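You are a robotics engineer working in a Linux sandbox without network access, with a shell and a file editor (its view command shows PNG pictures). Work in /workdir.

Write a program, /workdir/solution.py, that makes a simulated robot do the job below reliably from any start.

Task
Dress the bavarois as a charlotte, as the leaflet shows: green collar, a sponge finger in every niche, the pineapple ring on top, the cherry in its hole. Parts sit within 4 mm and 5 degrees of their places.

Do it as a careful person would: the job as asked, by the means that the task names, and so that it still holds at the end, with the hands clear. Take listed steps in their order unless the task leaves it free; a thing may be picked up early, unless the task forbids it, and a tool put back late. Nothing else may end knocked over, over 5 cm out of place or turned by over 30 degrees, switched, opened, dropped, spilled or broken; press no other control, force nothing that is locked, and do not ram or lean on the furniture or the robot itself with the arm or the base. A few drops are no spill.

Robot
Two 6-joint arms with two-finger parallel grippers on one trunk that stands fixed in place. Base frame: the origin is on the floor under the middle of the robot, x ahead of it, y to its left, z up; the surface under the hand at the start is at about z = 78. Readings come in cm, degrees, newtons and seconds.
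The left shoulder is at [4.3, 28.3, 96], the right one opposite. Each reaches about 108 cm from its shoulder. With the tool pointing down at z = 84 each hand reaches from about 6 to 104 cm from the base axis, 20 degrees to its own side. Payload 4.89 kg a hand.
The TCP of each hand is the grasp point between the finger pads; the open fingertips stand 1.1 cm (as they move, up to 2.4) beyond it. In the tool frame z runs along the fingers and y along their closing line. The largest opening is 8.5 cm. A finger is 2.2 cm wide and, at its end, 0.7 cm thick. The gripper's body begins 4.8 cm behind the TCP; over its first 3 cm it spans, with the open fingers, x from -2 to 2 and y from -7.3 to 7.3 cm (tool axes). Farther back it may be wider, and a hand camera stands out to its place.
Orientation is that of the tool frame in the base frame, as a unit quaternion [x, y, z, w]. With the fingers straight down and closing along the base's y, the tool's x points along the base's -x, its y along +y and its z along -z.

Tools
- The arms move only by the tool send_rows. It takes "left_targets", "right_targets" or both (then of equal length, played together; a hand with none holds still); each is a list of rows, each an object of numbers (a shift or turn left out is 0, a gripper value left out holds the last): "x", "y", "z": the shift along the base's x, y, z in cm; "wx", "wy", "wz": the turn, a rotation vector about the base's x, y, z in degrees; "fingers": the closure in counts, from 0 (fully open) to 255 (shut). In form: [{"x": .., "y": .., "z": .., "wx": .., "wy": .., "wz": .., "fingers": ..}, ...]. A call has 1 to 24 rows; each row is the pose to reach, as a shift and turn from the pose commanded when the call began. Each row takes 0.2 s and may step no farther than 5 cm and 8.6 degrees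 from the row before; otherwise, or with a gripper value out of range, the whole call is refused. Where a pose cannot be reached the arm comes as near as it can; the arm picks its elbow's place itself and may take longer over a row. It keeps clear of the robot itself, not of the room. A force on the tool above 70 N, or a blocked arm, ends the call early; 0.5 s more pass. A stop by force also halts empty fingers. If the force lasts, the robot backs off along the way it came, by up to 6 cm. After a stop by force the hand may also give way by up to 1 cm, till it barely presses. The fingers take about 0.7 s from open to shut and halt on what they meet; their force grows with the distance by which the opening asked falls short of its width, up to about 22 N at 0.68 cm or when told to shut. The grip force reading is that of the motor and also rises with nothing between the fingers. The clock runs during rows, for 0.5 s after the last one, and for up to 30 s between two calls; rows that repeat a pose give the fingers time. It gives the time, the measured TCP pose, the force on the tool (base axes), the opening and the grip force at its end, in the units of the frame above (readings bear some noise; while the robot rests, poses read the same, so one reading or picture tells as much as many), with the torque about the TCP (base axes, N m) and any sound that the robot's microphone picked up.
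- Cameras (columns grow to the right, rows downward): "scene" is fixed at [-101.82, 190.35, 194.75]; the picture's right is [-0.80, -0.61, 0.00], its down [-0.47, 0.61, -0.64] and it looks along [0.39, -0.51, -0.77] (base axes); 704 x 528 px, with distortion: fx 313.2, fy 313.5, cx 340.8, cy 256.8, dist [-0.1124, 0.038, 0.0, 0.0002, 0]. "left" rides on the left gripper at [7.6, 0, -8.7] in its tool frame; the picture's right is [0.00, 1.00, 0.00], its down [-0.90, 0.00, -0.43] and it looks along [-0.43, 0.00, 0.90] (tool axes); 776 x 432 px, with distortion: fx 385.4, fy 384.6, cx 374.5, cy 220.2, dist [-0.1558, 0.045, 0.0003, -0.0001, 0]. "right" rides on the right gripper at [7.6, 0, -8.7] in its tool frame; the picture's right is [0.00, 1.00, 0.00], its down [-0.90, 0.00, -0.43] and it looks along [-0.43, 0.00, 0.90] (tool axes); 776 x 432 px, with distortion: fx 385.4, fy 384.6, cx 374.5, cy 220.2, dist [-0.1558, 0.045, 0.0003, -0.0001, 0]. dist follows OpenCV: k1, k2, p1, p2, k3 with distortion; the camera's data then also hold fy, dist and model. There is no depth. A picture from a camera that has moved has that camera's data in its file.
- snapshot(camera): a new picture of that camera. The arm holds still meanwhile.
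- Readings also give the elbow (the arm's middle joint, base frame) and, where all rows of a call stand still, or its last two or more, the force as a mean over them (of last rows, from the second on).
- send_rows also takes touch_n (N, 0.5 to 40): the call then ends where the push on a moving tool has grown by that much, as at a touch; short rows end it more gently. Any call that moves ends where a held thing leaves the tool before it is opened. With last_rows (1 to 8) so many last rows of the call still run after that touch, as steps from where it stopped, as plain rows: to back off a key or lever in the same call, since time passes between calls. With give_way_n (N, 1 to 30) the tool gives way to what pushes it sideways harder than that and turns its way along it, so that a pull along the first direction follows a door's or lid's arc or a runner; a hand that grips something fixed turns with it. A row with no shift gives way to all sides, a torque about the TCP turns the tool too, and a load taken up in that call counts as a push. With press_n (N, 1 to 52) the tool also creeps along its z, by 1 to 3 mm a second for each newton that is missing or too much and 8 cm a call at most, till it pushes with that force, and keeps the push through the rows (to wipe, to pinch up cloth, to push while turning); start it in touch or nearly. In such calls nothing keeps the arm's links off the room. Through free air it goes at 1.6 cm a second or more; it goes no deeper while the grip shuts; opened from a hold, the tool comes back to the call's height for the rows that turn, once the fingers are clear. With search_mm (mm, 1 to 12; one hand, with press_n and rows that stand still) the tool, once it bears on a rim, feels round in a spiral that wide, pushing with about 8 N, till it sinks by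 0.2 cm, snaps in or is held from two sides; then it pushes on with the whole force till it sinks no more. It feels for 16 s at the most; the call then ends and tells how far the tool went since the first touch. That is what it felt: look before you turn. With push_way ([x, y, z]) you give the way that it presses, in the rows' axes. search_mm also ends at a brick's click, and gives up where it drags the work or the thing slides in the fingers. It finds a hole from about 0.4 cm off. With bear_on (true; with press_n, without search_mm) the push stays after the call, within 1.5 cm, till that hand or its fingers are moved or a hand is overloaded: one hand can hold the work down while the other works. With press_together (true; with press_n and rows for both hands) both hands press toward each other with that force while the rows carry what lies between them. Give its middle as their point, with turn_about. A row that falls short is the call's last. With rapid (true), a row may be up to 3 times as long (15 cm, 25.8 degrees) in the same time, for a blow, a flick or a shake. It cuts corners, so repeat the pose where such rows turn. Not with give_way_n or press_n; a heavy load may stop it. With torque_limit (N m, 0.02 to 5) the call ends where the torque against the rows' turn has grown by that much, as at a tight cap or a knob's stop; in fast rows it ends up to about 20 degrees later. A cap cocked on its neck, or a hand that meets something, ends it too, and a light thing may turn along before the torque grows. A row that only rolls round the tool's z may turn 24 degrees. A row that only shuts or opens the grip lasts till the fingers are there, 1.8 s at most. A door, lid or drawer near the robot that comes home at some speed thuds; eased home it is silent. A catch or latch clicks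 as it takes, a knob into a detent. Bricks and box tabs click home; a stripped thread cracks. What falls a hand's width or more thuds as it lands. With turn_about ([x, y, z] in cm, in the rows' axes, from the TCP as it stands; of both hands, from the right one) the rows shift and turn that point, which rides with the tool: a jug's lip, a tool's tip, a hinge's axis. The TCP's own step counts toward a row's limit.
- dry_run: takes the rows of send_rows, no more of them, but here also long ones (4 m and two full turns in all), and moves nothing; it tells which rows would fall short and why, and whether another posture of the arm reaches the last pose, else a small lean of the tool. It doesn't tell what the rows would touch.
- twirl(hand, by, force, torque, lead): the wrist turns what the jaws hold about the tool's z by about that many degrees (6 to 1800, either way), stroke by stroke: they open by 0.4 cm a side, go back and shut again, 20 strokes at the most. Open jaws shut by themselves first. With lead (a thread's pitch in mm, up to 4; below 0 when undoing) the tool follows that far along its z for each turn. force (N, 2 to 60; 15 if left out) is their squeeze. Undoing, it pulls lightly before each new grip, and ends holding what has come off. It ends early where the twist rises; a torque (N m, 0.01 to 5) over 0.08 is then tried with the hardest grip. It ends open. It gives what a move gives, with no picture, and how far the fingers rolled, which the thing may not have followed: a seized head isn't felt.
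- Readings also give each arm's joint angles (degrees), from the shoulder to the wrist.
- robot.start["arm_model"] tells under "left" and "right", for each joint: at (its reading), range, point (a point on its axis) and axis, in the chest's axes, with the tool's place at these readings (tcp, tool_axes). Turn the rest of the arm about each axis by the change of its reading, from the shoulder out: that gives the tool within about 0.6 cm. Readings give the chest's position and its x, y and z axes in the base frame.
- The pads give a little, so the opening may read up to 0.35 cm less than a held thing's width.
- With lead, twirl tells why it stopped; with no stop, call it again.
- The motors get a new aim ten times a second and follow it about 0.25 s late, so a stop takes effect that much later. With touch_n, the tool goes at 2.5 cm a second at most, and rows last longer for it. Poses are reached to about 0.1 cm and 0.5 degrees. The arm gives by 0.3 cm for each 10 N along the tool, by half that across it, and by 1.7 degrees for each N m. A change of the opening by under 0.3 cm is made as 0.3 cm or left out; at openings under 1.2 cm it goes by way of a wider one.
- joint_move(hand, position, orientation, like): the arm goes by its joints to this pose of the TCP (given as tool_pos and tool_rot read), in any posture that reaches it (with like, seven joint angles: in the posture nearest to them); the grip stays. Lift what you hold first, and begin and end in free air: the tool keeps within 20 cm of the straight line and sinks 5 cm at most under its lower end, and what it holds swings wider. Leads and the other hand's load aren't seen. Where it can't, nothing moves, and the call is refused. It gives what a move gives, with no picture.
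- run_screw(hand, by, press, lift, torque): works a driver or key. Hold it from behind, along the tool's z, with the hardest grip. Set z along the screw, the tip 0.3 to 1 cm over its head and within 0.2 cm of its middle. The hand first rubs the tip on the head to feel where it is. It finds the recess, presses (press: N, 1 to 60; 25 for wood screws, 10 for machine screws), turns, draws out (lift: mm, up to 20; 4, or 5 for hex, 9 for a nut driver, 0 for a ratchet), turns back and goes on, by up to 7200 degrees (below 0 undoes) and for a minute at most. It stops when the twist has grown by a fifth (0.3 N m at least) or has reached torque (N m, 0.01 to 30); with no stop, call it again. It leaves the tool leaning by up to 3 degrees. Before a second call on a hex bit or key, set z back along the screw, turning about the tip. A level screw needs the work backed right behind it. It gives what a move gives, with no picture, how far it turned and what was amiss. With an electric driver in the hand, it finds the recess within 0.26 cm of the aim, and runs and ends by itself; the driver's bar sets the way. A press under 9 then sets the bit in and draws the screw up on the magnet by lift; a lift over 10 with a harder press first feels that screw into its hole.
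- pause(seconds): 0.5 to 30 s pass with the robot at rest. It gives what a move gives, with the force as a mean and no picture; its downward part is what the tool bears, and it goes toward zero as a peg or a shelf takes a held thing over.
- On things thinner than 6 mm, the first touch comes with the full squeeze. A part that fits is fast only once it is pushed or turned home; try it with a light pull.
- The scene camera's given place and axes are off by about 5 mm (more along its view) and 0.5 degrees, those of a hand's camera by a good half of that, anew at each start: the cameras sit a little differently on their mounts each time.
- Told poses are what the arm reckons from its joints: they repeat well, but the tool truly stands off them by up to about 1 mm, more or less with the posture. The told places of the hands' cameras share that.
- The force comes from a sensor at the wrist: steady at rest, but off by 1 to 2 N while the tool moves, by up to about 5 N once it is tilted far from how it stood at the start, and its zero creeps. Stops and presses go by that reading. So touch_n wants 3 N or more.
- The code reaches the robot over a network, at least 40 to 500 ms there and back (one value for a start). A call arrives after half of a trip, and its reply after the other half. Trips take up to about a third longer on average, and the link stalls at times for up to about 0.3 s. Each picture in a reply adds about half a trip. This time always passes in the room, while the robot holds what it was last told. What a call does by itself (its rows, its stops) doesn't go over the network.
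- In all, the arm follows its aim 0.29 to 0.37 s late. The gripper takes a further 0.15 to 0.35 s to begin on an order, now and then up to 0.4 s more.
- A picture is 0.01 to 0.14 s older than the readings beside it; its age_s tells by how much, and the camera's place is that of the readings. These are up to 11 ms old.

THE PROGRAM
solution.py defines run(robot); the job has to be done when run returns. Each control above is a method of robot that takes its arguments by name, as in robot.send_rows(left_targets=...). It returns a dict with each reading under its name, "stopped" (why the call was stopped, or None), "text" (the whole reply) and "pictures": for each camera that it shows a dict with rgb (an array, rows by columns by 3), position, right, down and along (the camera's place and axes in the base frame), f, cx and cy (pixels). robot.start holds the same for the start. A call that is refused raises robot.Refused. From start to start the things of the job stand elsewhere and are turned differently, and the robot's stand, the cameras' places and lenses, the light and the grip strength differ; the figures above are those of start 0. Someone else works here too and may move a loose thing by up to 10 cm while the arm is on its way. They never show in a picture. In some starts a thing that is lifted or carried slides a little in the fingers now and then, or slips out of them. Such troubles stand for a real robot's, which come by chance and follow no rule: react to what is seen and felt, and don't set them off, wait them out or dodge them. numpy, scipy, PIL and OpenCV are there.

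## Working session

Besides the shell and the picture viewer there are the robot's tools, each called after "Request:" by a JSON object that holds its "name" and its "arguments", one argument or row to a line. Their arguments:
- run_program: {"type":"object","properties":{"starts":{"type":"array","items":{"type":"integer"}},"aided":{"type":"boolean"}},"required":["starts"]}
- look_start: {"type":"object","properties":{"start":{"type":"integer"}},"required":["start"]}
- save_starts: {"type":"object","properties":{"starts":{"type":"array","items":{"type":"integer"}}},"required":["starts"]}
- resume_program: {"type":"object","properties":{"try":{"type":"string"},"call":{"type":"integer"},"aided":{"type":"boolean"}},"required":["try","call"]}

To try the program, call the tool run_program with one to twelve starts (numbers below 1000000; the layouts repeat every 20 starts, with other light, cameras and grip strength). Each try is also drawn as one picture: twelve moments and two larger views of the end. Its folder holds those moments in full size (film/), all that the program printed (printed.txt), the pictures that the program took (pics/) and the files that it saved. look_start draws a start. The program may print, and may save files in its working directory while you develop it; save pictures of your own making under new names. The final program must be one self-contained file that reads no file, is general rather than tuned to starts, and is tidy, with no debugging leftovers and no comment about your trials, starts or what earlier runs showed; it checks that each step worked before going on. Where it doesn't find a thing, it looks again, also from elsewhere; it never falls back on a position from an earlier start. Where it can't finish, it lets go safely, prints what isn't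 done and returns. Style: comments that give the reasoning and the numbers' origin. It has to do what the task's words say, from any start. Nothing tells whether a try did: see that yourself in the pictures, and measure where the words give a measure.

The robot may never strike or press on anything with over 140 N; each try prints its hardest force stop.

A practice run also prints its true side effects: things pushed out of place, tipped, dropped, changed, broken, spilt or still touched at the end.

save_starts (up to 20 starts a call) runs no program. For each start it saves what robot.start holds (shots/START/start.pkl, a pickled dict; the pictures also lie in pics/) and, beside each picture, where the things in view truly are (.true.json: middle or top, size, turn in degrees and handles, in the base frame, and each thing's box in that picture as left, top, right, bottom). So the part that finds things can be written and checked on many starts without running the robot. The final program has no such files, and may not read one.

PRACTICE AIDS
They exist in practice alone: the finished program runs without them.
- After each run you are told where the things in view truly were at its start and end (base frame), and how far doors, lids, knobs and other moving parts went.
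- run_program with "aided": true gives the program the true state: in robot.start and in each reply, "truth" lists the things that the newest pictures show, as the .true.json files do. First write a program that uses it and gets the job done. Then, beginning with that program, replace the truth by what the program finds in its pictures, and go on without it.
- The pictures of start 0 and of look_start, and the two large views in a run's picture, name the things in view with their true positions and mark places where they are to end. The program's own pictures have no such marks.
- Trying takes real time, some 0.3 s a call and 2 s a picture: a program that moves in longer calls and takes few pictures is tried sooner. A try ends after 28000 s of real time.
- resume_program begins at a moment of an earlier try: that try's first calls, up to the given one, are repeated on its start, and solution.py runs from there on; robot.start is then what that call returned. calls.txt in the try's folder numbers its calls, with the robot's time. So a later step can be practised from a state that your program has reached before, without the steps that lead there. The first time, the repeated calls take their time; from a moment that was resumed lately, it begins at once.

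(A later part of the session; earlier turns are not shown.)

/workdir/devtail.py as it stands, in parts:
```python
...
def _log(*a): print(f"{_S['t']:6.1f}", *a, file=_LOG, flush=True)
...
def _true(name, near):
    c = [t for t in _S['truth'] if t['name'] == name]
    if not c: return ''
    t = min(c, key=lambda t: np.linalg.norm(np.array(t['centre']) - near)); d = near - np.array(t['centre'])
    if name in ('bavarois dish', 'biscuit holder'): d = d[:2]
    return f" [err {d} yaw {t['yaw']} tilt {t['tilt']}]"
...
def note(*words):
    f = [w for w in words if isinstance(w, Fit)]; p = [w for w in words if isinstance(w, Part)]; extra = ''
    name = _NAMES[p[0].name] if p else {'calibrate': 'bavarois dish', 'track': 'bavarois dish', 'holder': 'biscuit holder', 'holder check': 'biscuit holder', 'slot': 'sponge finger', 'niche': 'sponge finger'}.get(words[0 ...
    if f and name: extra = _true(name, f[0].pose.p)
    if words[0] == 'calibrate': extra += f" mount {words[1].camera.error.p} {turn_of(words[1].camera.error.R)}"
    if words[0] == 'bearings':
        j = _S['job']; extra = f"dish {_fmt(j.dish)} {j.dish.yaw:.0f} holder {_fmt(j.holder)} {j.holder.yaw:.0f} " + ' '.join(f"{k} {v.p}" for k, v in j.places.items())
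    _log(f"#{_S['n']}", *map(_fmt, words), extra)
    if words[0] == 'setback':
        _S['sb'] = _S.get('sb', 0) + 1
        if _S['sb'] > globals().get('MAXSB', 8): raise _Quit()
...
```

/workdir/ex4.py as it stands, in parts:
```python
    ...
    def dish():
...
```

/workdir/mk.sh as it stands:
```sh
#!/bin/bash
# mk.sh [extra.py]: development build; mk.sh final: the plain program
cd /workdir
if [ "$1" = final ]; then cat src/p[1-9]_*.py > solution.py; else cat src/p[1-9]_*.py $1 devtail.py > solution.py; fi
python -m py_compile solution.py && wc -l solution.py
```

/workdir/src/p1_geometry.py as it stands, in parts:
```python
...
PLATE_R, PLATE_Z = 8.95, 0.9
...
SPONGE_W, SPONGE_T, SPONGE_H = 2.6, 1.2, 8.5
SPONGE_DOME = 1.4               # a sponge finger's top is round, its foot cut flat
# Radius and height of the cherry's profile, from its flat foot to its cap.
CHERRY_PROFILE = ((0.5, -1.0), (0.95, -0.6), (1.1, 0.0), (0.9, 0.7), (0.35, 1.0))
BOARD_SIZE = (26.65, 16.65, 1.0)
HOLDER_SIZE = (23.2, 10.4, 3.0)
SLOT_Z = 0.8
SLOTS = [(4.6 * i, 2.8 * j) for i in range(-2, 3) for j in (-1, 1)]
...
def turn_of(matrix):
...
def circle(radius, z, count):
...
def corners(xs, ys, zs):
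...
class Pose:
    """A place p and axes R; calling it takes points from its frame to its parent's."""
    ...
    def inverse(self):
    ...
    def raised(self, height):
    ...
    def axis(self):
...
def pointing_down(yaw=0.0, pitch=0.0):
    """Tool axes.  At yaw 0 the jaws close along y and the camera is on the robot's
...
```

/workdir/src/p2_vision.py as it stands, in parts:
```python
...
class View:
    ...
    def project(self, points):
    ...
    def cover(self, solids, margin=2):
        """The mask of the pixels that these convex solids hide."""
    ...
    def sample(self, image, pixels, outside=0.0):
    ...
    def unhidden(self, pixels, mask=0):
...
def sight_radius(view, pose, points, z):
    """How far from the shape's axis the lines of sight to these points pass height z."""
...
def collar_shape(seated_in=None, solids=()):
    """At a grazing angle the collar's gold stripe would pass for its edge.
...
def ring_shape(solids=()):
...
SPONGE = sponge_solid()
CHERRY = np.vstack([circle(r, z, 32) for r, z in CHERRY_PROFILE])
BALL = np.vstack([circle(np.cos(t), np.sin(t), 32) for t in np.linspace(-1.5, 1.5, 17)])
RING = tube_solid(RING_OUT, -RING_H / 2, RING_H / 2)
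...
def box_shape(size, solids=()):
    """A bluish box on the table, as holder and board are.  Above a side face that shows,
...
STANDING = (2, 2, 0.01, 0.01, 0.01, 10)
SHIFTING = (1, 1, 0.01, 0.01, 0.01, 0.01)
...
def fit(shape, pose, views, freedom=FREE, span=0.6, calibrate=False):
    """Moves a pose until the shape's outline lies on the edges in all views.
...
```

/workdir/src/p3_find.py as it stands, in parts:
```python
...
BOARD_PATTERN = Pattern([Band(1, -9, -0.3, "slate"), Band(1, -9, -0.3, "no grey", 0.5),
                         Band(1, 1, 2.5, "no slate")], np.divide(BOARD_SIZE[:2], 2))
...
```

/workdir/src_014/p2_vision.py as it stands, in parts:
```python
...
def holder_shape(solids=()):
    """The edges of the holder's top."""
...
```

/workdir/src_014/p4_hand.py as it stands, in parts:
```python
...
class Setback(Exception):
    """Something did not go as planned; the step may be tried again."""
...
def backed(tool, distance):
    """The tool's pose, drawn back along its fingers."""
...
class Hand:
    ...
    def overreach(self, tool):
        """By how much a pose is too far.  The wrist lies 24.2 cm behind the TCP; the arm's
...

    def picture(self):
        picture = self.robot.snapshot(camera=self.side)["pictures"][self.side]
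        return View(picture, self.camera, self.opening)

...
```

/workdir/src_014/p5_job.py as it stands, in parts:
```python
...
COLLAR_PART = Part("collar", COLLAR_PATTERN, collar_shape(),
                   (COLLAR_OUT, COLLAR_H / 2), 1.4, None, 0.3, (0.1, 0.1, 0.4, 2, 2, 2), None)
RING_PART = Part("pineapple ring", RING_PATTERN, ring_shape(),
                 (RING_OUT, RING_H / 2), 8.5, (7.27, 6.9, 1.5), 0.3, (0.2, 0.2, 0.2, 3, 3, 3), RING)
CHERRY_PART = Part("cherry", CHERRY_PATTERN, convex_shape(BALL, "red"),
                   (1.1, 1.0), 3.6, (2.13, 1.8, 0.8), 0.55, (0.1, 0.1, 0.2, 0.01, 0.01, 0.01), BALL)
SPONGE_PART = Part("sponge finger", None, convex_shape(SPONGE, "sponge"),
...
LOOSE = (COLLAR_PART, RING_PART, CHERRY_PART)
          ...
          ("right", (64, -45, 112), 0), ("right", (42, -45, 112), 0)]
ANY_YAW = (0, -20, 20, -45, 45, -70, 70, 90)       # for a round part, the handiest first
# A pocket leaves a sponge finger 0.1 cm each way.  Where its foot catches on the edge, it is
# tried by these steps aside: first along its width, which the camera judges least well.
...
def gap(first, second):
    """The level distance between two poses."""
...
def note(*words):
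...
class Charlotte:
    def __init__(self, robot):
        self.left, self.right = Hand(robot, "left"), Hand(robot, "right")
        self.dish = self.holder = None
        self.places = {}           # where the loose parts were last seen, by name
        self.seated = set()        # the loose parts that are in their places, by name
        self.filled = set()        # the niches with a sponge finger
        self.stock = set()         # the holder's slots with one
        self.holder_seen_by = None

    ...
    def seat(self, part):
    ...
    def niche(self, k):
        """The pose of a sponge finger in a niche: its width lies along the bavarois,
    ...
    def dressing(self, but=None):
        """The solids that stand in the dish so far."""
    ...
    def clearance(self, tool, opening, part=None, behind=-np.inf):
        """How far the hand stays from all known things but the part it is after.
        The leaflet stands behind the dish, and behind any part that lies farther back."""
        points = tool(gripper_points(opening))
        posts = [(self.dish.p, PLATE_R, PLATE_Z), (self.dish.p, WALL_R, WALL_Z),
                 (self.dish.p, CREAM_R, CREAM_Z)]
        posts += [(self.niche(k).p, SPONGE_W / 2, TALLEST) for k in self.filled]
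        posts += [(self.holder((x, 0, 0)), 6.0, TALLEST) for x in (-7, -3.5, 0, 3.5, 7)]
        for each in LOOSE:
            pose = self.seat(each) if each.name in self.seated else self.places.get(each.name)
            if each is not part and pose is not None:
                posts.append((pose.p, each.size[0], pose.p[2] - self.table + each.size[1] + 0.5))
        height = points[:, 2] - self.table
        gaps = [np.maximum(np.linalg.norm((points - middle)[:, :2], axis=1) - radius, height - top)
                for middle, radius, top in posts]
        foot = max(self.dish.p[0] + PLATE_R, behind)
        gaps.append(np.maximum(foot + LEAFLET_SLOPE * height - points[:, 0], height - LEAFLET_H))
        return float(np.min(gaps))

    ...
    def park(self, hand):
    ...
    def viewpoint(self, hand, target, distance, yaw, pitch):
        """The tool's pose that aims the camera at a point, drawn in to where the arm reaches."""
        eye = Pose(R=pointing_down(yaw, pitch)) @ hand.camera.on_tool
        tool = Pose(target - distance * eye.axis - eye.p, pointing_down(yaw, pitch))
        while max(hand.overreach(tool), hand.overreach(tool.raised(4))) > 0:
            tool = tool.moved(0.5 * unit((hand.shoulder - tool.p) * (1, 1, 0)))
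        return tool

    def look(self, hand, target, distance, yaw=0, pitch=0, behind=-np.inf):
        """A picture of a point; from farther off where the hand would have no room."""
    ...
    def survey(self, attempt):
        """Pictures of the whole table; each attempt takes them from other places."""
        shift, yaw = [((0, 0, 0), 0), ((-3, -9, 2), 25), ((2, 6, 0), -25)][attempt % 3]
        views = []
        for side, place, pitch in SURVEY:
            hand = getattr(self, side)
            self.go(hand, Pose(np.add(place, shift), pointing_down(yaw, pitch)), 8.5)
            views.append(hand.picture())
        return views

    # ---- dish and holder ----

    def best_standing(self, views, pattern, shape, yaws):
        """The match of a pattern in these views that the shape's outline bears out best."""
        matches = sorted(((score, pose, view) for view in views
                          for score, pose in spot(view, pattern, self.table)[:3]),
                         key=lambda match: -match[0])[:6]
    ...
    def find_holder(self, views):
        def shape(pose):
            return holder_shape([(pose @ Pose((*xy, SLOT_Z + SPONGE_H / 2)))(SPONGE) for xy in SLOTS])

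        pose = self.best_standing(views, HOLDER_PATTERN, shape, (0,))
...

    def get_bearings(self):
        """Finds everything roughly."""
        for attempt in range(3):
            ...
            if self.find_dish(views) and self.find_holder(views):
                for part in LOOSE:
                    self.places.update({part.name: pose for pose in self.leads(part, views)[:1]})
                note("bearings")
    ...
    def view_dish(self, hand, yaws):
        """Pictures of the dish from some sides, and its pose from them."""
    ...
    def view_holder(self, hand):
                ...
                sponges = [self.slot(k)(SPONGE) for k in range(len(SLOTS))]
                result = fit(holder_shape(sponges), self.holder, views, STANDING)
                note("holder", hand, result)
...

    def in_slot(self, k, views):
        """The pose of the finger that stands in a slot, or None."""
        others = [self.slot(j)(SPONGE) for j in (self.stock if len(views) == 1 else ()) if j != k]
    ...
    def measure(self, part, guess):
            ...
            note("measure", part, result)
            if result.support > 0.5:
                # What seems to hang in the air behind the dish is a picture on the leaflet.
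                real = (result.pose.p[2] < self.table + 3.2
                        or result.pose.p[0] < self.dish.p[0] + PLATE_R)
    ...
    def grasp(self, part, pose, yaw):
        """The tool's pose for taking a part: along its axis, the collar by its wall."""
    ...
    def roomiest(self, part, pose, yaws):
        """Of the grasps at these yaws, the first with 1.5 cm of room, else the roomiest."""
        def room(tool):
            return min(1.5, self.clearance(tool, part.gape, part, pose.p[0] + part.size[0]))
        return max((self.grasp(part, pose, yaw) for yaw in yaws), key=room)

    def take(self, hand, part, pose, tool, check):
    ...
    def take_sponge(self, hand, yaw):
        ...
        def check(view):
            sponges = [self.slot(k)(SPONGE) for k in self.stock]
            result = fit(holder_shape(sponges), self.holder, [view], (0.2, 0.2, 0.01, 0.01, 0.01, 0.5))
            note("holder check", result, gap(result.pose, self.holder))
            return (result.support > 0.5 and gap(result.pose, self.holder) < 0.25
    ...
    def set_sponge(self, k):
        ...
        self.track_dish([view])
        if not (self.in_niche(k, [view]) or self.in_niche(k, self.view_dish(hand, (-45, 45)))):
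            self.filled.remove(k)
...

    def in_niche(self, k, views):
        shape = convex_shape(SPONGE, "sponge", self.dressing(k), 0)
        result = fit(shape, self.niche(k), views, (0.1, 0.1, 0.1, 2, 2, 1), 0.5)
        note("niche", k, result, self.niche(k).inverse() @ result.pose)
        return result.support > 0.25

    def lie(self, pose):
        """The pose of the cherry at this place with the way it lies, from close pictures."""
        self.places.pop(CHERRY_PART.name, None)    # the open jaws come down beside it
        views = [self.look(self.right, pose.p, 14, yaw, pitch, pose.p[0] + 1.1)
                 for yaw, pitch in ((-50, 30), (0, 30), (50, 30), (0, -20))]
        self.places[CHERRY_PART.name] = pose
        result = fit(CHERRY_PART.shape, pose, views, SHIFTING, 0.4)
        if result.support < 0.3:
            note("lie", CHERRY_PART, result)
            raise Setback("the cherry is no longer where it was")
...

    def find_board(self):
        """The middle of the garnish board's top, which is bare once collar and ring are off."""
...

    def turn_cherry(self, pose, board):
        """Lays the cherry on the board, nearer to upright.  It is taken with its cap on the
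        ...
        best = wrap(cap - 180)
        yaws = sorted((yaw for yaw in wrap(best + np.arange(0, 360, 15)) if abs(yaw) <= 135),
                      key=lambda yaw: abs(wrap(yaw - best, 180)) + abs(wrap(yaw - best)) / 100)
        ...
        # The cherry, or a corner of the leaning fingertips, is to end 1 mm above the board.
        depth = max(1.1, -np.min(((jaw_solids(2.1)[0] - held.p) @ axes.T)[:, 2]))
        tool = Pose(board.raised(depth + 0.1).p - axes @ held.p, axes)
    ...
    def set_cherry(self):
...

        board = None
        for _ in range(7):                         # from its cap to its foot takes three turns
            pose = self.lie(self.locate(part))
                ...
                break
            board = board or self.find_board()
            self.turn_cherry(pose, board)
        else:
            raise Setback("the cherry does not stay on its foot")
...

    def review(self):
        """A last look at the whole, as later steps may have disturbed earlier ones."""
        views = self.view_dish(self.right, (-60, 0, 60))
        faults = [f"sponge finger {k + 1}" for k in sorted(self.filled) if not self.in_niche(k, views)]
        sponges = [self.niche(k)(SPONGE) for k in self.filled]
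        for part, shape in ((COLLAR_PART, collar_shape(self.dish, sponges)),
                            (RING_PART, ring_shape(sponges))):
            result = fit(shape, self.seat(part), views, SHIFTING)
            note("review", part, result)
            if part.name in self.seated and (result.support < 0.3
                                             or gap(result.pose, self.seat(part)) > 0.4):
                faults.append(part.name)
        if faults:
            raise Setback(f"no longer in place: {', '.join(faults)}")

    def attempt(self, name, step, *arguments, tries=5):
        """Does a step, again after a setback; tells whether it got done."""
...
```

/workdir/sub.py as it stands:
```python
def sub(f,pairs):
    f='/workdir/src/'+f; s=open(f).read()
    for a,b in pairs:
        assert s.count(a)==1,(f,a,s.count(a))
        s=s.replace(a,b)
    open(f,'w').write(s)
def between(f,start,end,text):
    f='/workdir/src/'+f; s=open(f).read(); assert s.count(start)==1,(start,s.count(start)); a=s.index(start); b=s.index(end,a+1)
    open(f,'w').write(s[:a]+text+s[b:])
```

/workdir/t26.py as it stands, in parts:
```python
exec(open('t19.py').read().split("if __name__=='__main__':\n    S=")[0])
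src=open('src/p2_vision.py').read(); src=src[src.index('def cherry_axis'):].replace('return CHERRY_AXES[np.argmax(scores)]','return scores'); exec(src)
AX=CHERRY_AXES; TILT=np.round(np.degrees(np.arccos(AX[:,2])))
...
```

```bash
cd /workdir && python - <<'E'
from sub import *
sub('p1_geometry.py',[('''# Radius and height of the cherry's profile, from its flat foot to its cap.
CHERRY_PROFILE = ((0.5, -1.0), (0.95, -0.6), (1.1, 0.0), (0.9, 0.7), (0.35, 1.0))
''','CHERRY_R, CHERRY_H = 1.1, 2.0    # it has a flat foot and a dimpled cap\n')])
sub('p2_vision.py',[('CHERRY = np.vstack([circle(r, z, 32) for r, z in CHERRY_PROFILE])\n','')])
sub('p4_hand.py',[('''    def picture(self):
''','''    def is_cramped(self, tool):
        """The elbow does not fold far enough to bring the wrist within 31 cm of the shoulder's axis."""
        return np.hypot(*(backed(tool, 24.2).p - self.shoulder)[:2]) < 31

    def picture(self):
''')])
sub('p5_job.py',[
('(1.1, 1.0), 3.6,','(CHERRY_R, CHERRY_H / 2), 3.6,'),
('ANY_YAW = (0, -20, 20, -45, 45, -70, 70, 90)       # for a round part, the handiest first\n',
 'ANY_YAW = sorted(range(-90, 91, 5), key=abs)       # for a round part, the handiest first\nALL_ROUND = (-90, 0, 90)                           # yaws from which every niche shows\n'),
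('self.dish = self.holder = None','self.dish = self.holder = self.board = None'),
('''        foot = max(self.dish.p[0] + PLATE_R, behind)
''','''        if self.board is not None:
            # Parts lie on and against the board, so a quarter of the room has to do there.
            beyond = abs(self.board.inverse()(points)) - np.multiply(BOARD_SIZE, (0.5, 0.5, 1))
            gaps.append(4 * np.max(beyond - (0.2, 0.2, 0), 1))
        foot = max(self.dish.p[0] + PLATE_R, behind)
'''),
('''        while max(hand.overreach(tool), hand.overreach(tool.raised(4))) > 0:
''','''        if hand.is_cramped(tool) and pitch > -20:
            return self.viewpoint(hand, target, distance, yaw, pitch - 5)
        while max(hand.overreach(tool), hand.overreach(tool.raised(4))) > 0:
'''),
('# ---- dish and holder ----','# ---- dish, holder and board ----'),
('''            return holder_shape([(pose @ Pose((*xy, SLOT_Z + SPONGE_H / 2)))(SPONGE) for xy in SLOTS])
''','''            return box_shape(HOLDER_SIZE, [pose(SPONGE + (*xy, SLOT_Z + SPONGE_H / 2)) for xy in SLOTS])
'''),
('''    def get_bearings(self):
''','''    def find_board(self, views):
        pose = self.best_standing(views, BOARD_PATTERN, lambda _: box_shape(BOARD_SIZE), (0,))
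        self.board = pose or self.board
        return pose is not None

    def track_board(self, views):
        """Measures the board again where these views show enough of it; tells whether they did."""
        if self.board is None:
            return False
        result = fit(box_shape(BOARD_SIZE), self.board, views, STANDING, 1.0)
        note("board", result)
        if result.support < 0.6 or result.count < 60:
            return False
        self.board = result.pose
        return True

    def get_bearings(self):
'''),
('''                for part in LOOSE:
                    self.places.update(''','''                self.find_board(views)
                for part in LOOSE:
                    self.places.update('''),
('fit(holder_shape(sponges), self.holder, views, STANDING)','fit(box_shape(HOLDER_SIZE, sponges), self.holder, views, STANDING)'),
('''            result = fit(holder_shape(sponges), self.holder, [view], (0.2, 0.2, 0.01, 0.01, 0.01, 0.5))
''','''            result = fit(box_shape(HOLDER_SIZE, sponges), self.holder, [view],
                         (0.2, 0.2, 0.01, 0.01, 0.01, 0.5))
'''),
('''    def in_slot(self, k, views):
''','''    def view_board(self):
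        """The middle of the board's top, which is bare once collar and ring are off."""
        for attempt in range(3):
            if self.board is not None and self.track_board([self.look(self.right, self.board.p, 30)]):
                return self.board.raised(BOARD_SIZE[2])
            self.find_board(self.survey(attempt))
        raise Setback("the garnish board is not to be found")

    def in_slot(self, k, views):
'''),
('''            if result.support > 0.5:
                # What seems''','''            if result.support > 0.5:
                self.track_board([first] + views)
                # What seems'''),
('''        """Of the grasps at these yaws, the first with 1.5 cm of room, else the roomiest."""
''','''        """Of the grasps at these yaws, the first with 1.5 cm of room, else the roomiest.
        The cherry is as wide as a jaw; where it has rolled up to something, it can be taken
        0.6 cm off the jaws' middle."""
'''),
('''        return max((self.grasp(part, pose, yaw) for yaw in yaws), key=room)
''','''        return max((self.grasp(part, pose, yaw) @ Pose(shift * X) for yaw in yaws
                    for shift in ((0, 0.6, -0.6) if part is CHERRY_PART else (0,))), key=room)
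'''),
('self.in_niche(k, self.view_dish(hand, (-45, 45)))','self.in_niche(k, self.view_dish(hand, ALL_ROUND))'),
('pose.p[0] + 1.1)','pose.p[0] + CHERRY_R)'),
('np.arange(0, 360, 15)','np.arange(0, 360, 5)'),
('depth = max(1.1,','depth = max(CHERRY_R,'),
('''        board = None
        for _ in range(7):''','''        for _ in range(7):'''),
('''            board = board or self.find_board()
            self.turn_cherry(pose, board)
''','''            self.turn_cherry(pose, self.view_board())
'''),
])
between('p5_job.py','    def in_niche','    def lie(','''    def in_niche(self, k, views):
        """Whether a finger stands in a niche.  Its top is redder (a from 0.15 up) than the
        bavarois and the dish (up to 0.12), but not than the table, so only points count
        that have the dish behind them."""
        points = self.niche(k)(corners(np.linspace(-0.7, 0.7, 5), (0,), np.linspace(2.1, 3.6, 6)))
        redness = []
        for view in views:
            pixels = view.project(points)
            behind = sight_radius(view, self.dish, self.dish.inverse()(points), PLATE_Z)
            keep = view.unhidden(pixels, view.cover(self.dressing(k), 0)) & (behind < PLATE_R - 0.2)
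            redness.extend(view.sample(view.a, pixels)[keep])
        note("niche", k, len(redness), float(np.median(redness or [0])))
        return len(redness) > 0 and np.median(redness) > 0.135

''')
between('p5_job.py','    def find_board(self):','    def turn_cherry','')
between('p5_job.py','    def review','    def attempt','''    def review(self):
        """A last look at the whole, as later steps may have disturbed earlier ones."""
        views = self.view_dish(self.right, ALL_ROUND)
        self.filled = {k for k in self.filled if self.in_niche(k, views)}
        sponges = [self.niche(k)(SPONGE) for k in self.filled]
        for part, shape in ((COLLAR_PART, collar_shape(self.dish, sponges)),
                            (RING_PART, ring_shape(sponges))):
            result = fit(shape, self.seat(part), views, SHIFTING)
            note("review", part, result)
            if result.support < 0.3 or gap(result.pose, self.seat(part)) > 0.4:
                self.seated.discard(part.name)

''')
E
sed -i "s/'holder check': 'biscuit holder',/'holder check': 'biscuit holder', 'board': 'garnish board',/; s/if name in ('bavarois dish', 'biscuit holder'): d = d\[:2\]/if name in ('bavarois dish', 'biscuit holder', 'garnish board'): d = d[:2]/" devtail.py
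cat > hook4.py <<'E'

def MAIN(job):
    hand = job.right; job.park(job.left); job.park(hand); bad = 0
    def ask(tag, tool):
        way = np.r_[tool.p - hand.aim.p, turn_of(tool.R @ hand.aim.R.T)]
        r = hand.robot.r.dry_run(right_targets=[dict(zip(("x", "y", "z", "wx", "wy", "wz"), map(float, way * s))) for s in (0.5, 1)])
        _log(tag, 'wrist', round(np.hypot(*(backed(tool, 24.2).p - hand.shoulder)[:2])), 'over', round(hand.overreach(tool)), r['text'][:230].replace('\n', ' '))
    for x in (35, 41, 50, 65, 84):
        for y in (-60, -32, -10, 15):
            p = np.array([x, y, 79.])
            for d, yaw, pitch in ((14, -50, 30), (14, 0, 30), (14, 50, 30), (14, 0, -20), (27, 0, -10), (16, -40, 0), (16, 40, 0)):
                ask(f"{x} {y} view {yaw} {pitch}", job.viewpoint(hand, p, d, yaw, pitch))
            for yaw in (-135, 0, 135):
                ask(f"{x} {y} grasp {yaw}", Pose(p + 2 * Z, pointing_down(yaw)))
E
./mk.sh hook4.py
```

```text
1497 solution.py
```

Request:
{"name": "run_program", "arguments": {
  "starts": [79],
  "aided": true
}}

```text
start 79: the program ran to its end; ended at 16 s after 202 calls; force stops 0; side effects: none; picture: runs/015_start79/film.png
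truly, at the start (base frame, cm): bavarois dish middle [59.6, -5.6, 81.4], turned -86.0 degrees; sponge finger middle [51.7, 26.7, 83.0], turned -90.0 degrees; sponge finger middle [51.7, 22.1, 83.0], turned -90.0 degrees; sponge finger middle [51.7, 17.5, 83.0], turned -90.0 degrees; sponge finger middle [51.7, 12.9, 83.0], turned -90.0 degrees; sponge finger middle [51.7, 8.3, 83.0], turned -90.0 degrees; sponge finger middle [57.3, 26.7, 83.0], turned -90.0 degrees; sponge finger middle [57.3, 22.1, 83.0], turned -90.0 degrees; sponge finger middle [57.3, 17.5, 83.0], turned -90.0 degrees; sponge finger middle [57.3, 12.9, 83.0], turned -90.0 degrees; sponge finger middle [57.3, 8.3, 83.0], turned -90.0 degrees; green collar middle [56.9, -40.8, 80.1], turned 71.0 degrees; pineapple ring middle [44.0, -18.0, 79.3], turned 94.0 degrees; cocktail cherry middle [41.3, -31.5, 79.0], turned 70.0 degrees; biscuit holder middle [54.5, 17.5, 79.5], turned -90.0 degrees; garnish board middle [54.0, -32.5, 78.5], turned -90.0 degrees
truly, at the end (base frame, cm): bavarois dish middle [59.6, -5.6, 81.4], turned -86.0 degrees; sponge finger middle [51.7, 26.7, 83.0], turned -90.0 degrees; sponge finger middle [51.7, 22.1, 83.0], turned -90.0 degrees; sponge finger middle [51.7, 17.5, 83.0], turned -90.0 degrees; sponge finger middle [51.7, 12.9, 83.0], turned -90.0 degrees; sponge finger middle [51.7, 8.3, 83.0], turned -90.0 degrees; sponge finger middle [57.3, 26.7, 83.0], turned -90.0 degrees; sponge finger middle [57.3, 22.1, 83.0], turned -90.0 degrees; sponge finger middle [57.3, 17.5, 83.0], turned -90.0 degrees; sponge finger middle [57.3, 12.9, 83.0], turned -90.0 degrees; sponge finger middle [57.3, 8.3, 83.0], turned -90.0 degrees; green collar middle [56.9,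 -40.8, 80.1], turned 71.0 degrees; pineapple ring middle [44.0, -18.0, 79.3], turned 94.0 degrees; cocktail cherry middle [41.3, -31.5, 79.0], turned 70.0 degrees; garnish board middle [54.0, -32.5, 78.5], turned -90.0 degrees; biscuit holder middle [54.5, 17.5, 79.5], turned -90.0 degrees
```

```bash
cd /workdir && head -2 runs/015_start79/log.txt; cut -d' ' -f12-17 runs/015_start79/log.txt | sort | uniq -c | sort -rn | head; grep -i "short" runs/015_start79/log.txt | cut -c1-250 | head -30
```

```text
   5.7 35 -60 view -50 30 wrist 31 over -59 every row is in reach
   5.7 35 -60 view 0 30 wrist 31 over -58 every row is in reach
      9 over -1 every row is in
      8 over -58 every row is in
      6 -43 every row is in reach
      5 over -22 every row is in
      5 over -18 every row is in
      5 over -17 every row is in
      5 -23 every row is in reach
      4 over -57 every row is in
      4 over -54 every row is in
      4 over -41 every row is in
   5.7 35 -60 grasp 135 wrist 34 over -56 right hand would fall short: row 2 (row 2: joint 6 at its end (1 is at the shoulder); short by 2.6 cm and 12.0 degrees; another posture of the arm reaches the last pose)
   5.7 35 15 grasp -135 wrist 64 over -26 right hand would fall short: row 2 (row 2: joint 6 at its end (1 is at the shoulder); short by 3.8 cm and 8.0 degrees; another posture of the arm reaches the last pose)
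   5.7 41 -60 grasp 135 wrist 39 over -51 right hand would fall short: row 2 (row 2: joint 6 at its end (1 is at the shoulder); short by 1.3 cm and 6.0 degrees; another posture of the arm reaches the last pose)
   5.7 41 15 grasp -135 wrist 67 over -23 right hand would fall short: row 2 (row 2: joint 6 at its end (1 is at the shoulder); short by 2.1 cm and 5.0 degrees; no clear posture reaches the last pose from here; it does with the tool turned by [15.0, 
   5.7 84 15 grasp -135 wrist 97 over 7 right hand would fall short: row 2 (row 2: joint 3 at its end (1 is at the shoulder); short by 5.0 cm and 8.0 degrees; no clear posture reaches the last pose from here; it does with the tool turned by [21.0, -2
   5.7 84 15 grasp 0 wrist 97 over 7 right hand would fall short: row 2 (row 2: joint 3 at its end (1 is at the shoulder); short by 5.0 cm and 0.0 degrees; no clear posture reaches the last pose from here; it does with the tool turned by [21.0, -21.0
   5.7 84 15 grasp 135 wrist 97 over 7 right hand would fall short: row 2 (row 2: joint 3 at its end (1 is at the shoulder); short by 5.0 cm and 8.0 degrees; no clear posture reaches the last pose from here; it does with the tool turned by [21.0, -21
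```

```bash
cd /workdir && python - <<'E'
from sub import *
sub('p5_job.py',[('if abs(yaw) <= 135),','if abs(yaw) <= 120),')])
E
./mk.sh
```

```text
1483 solution.py
```

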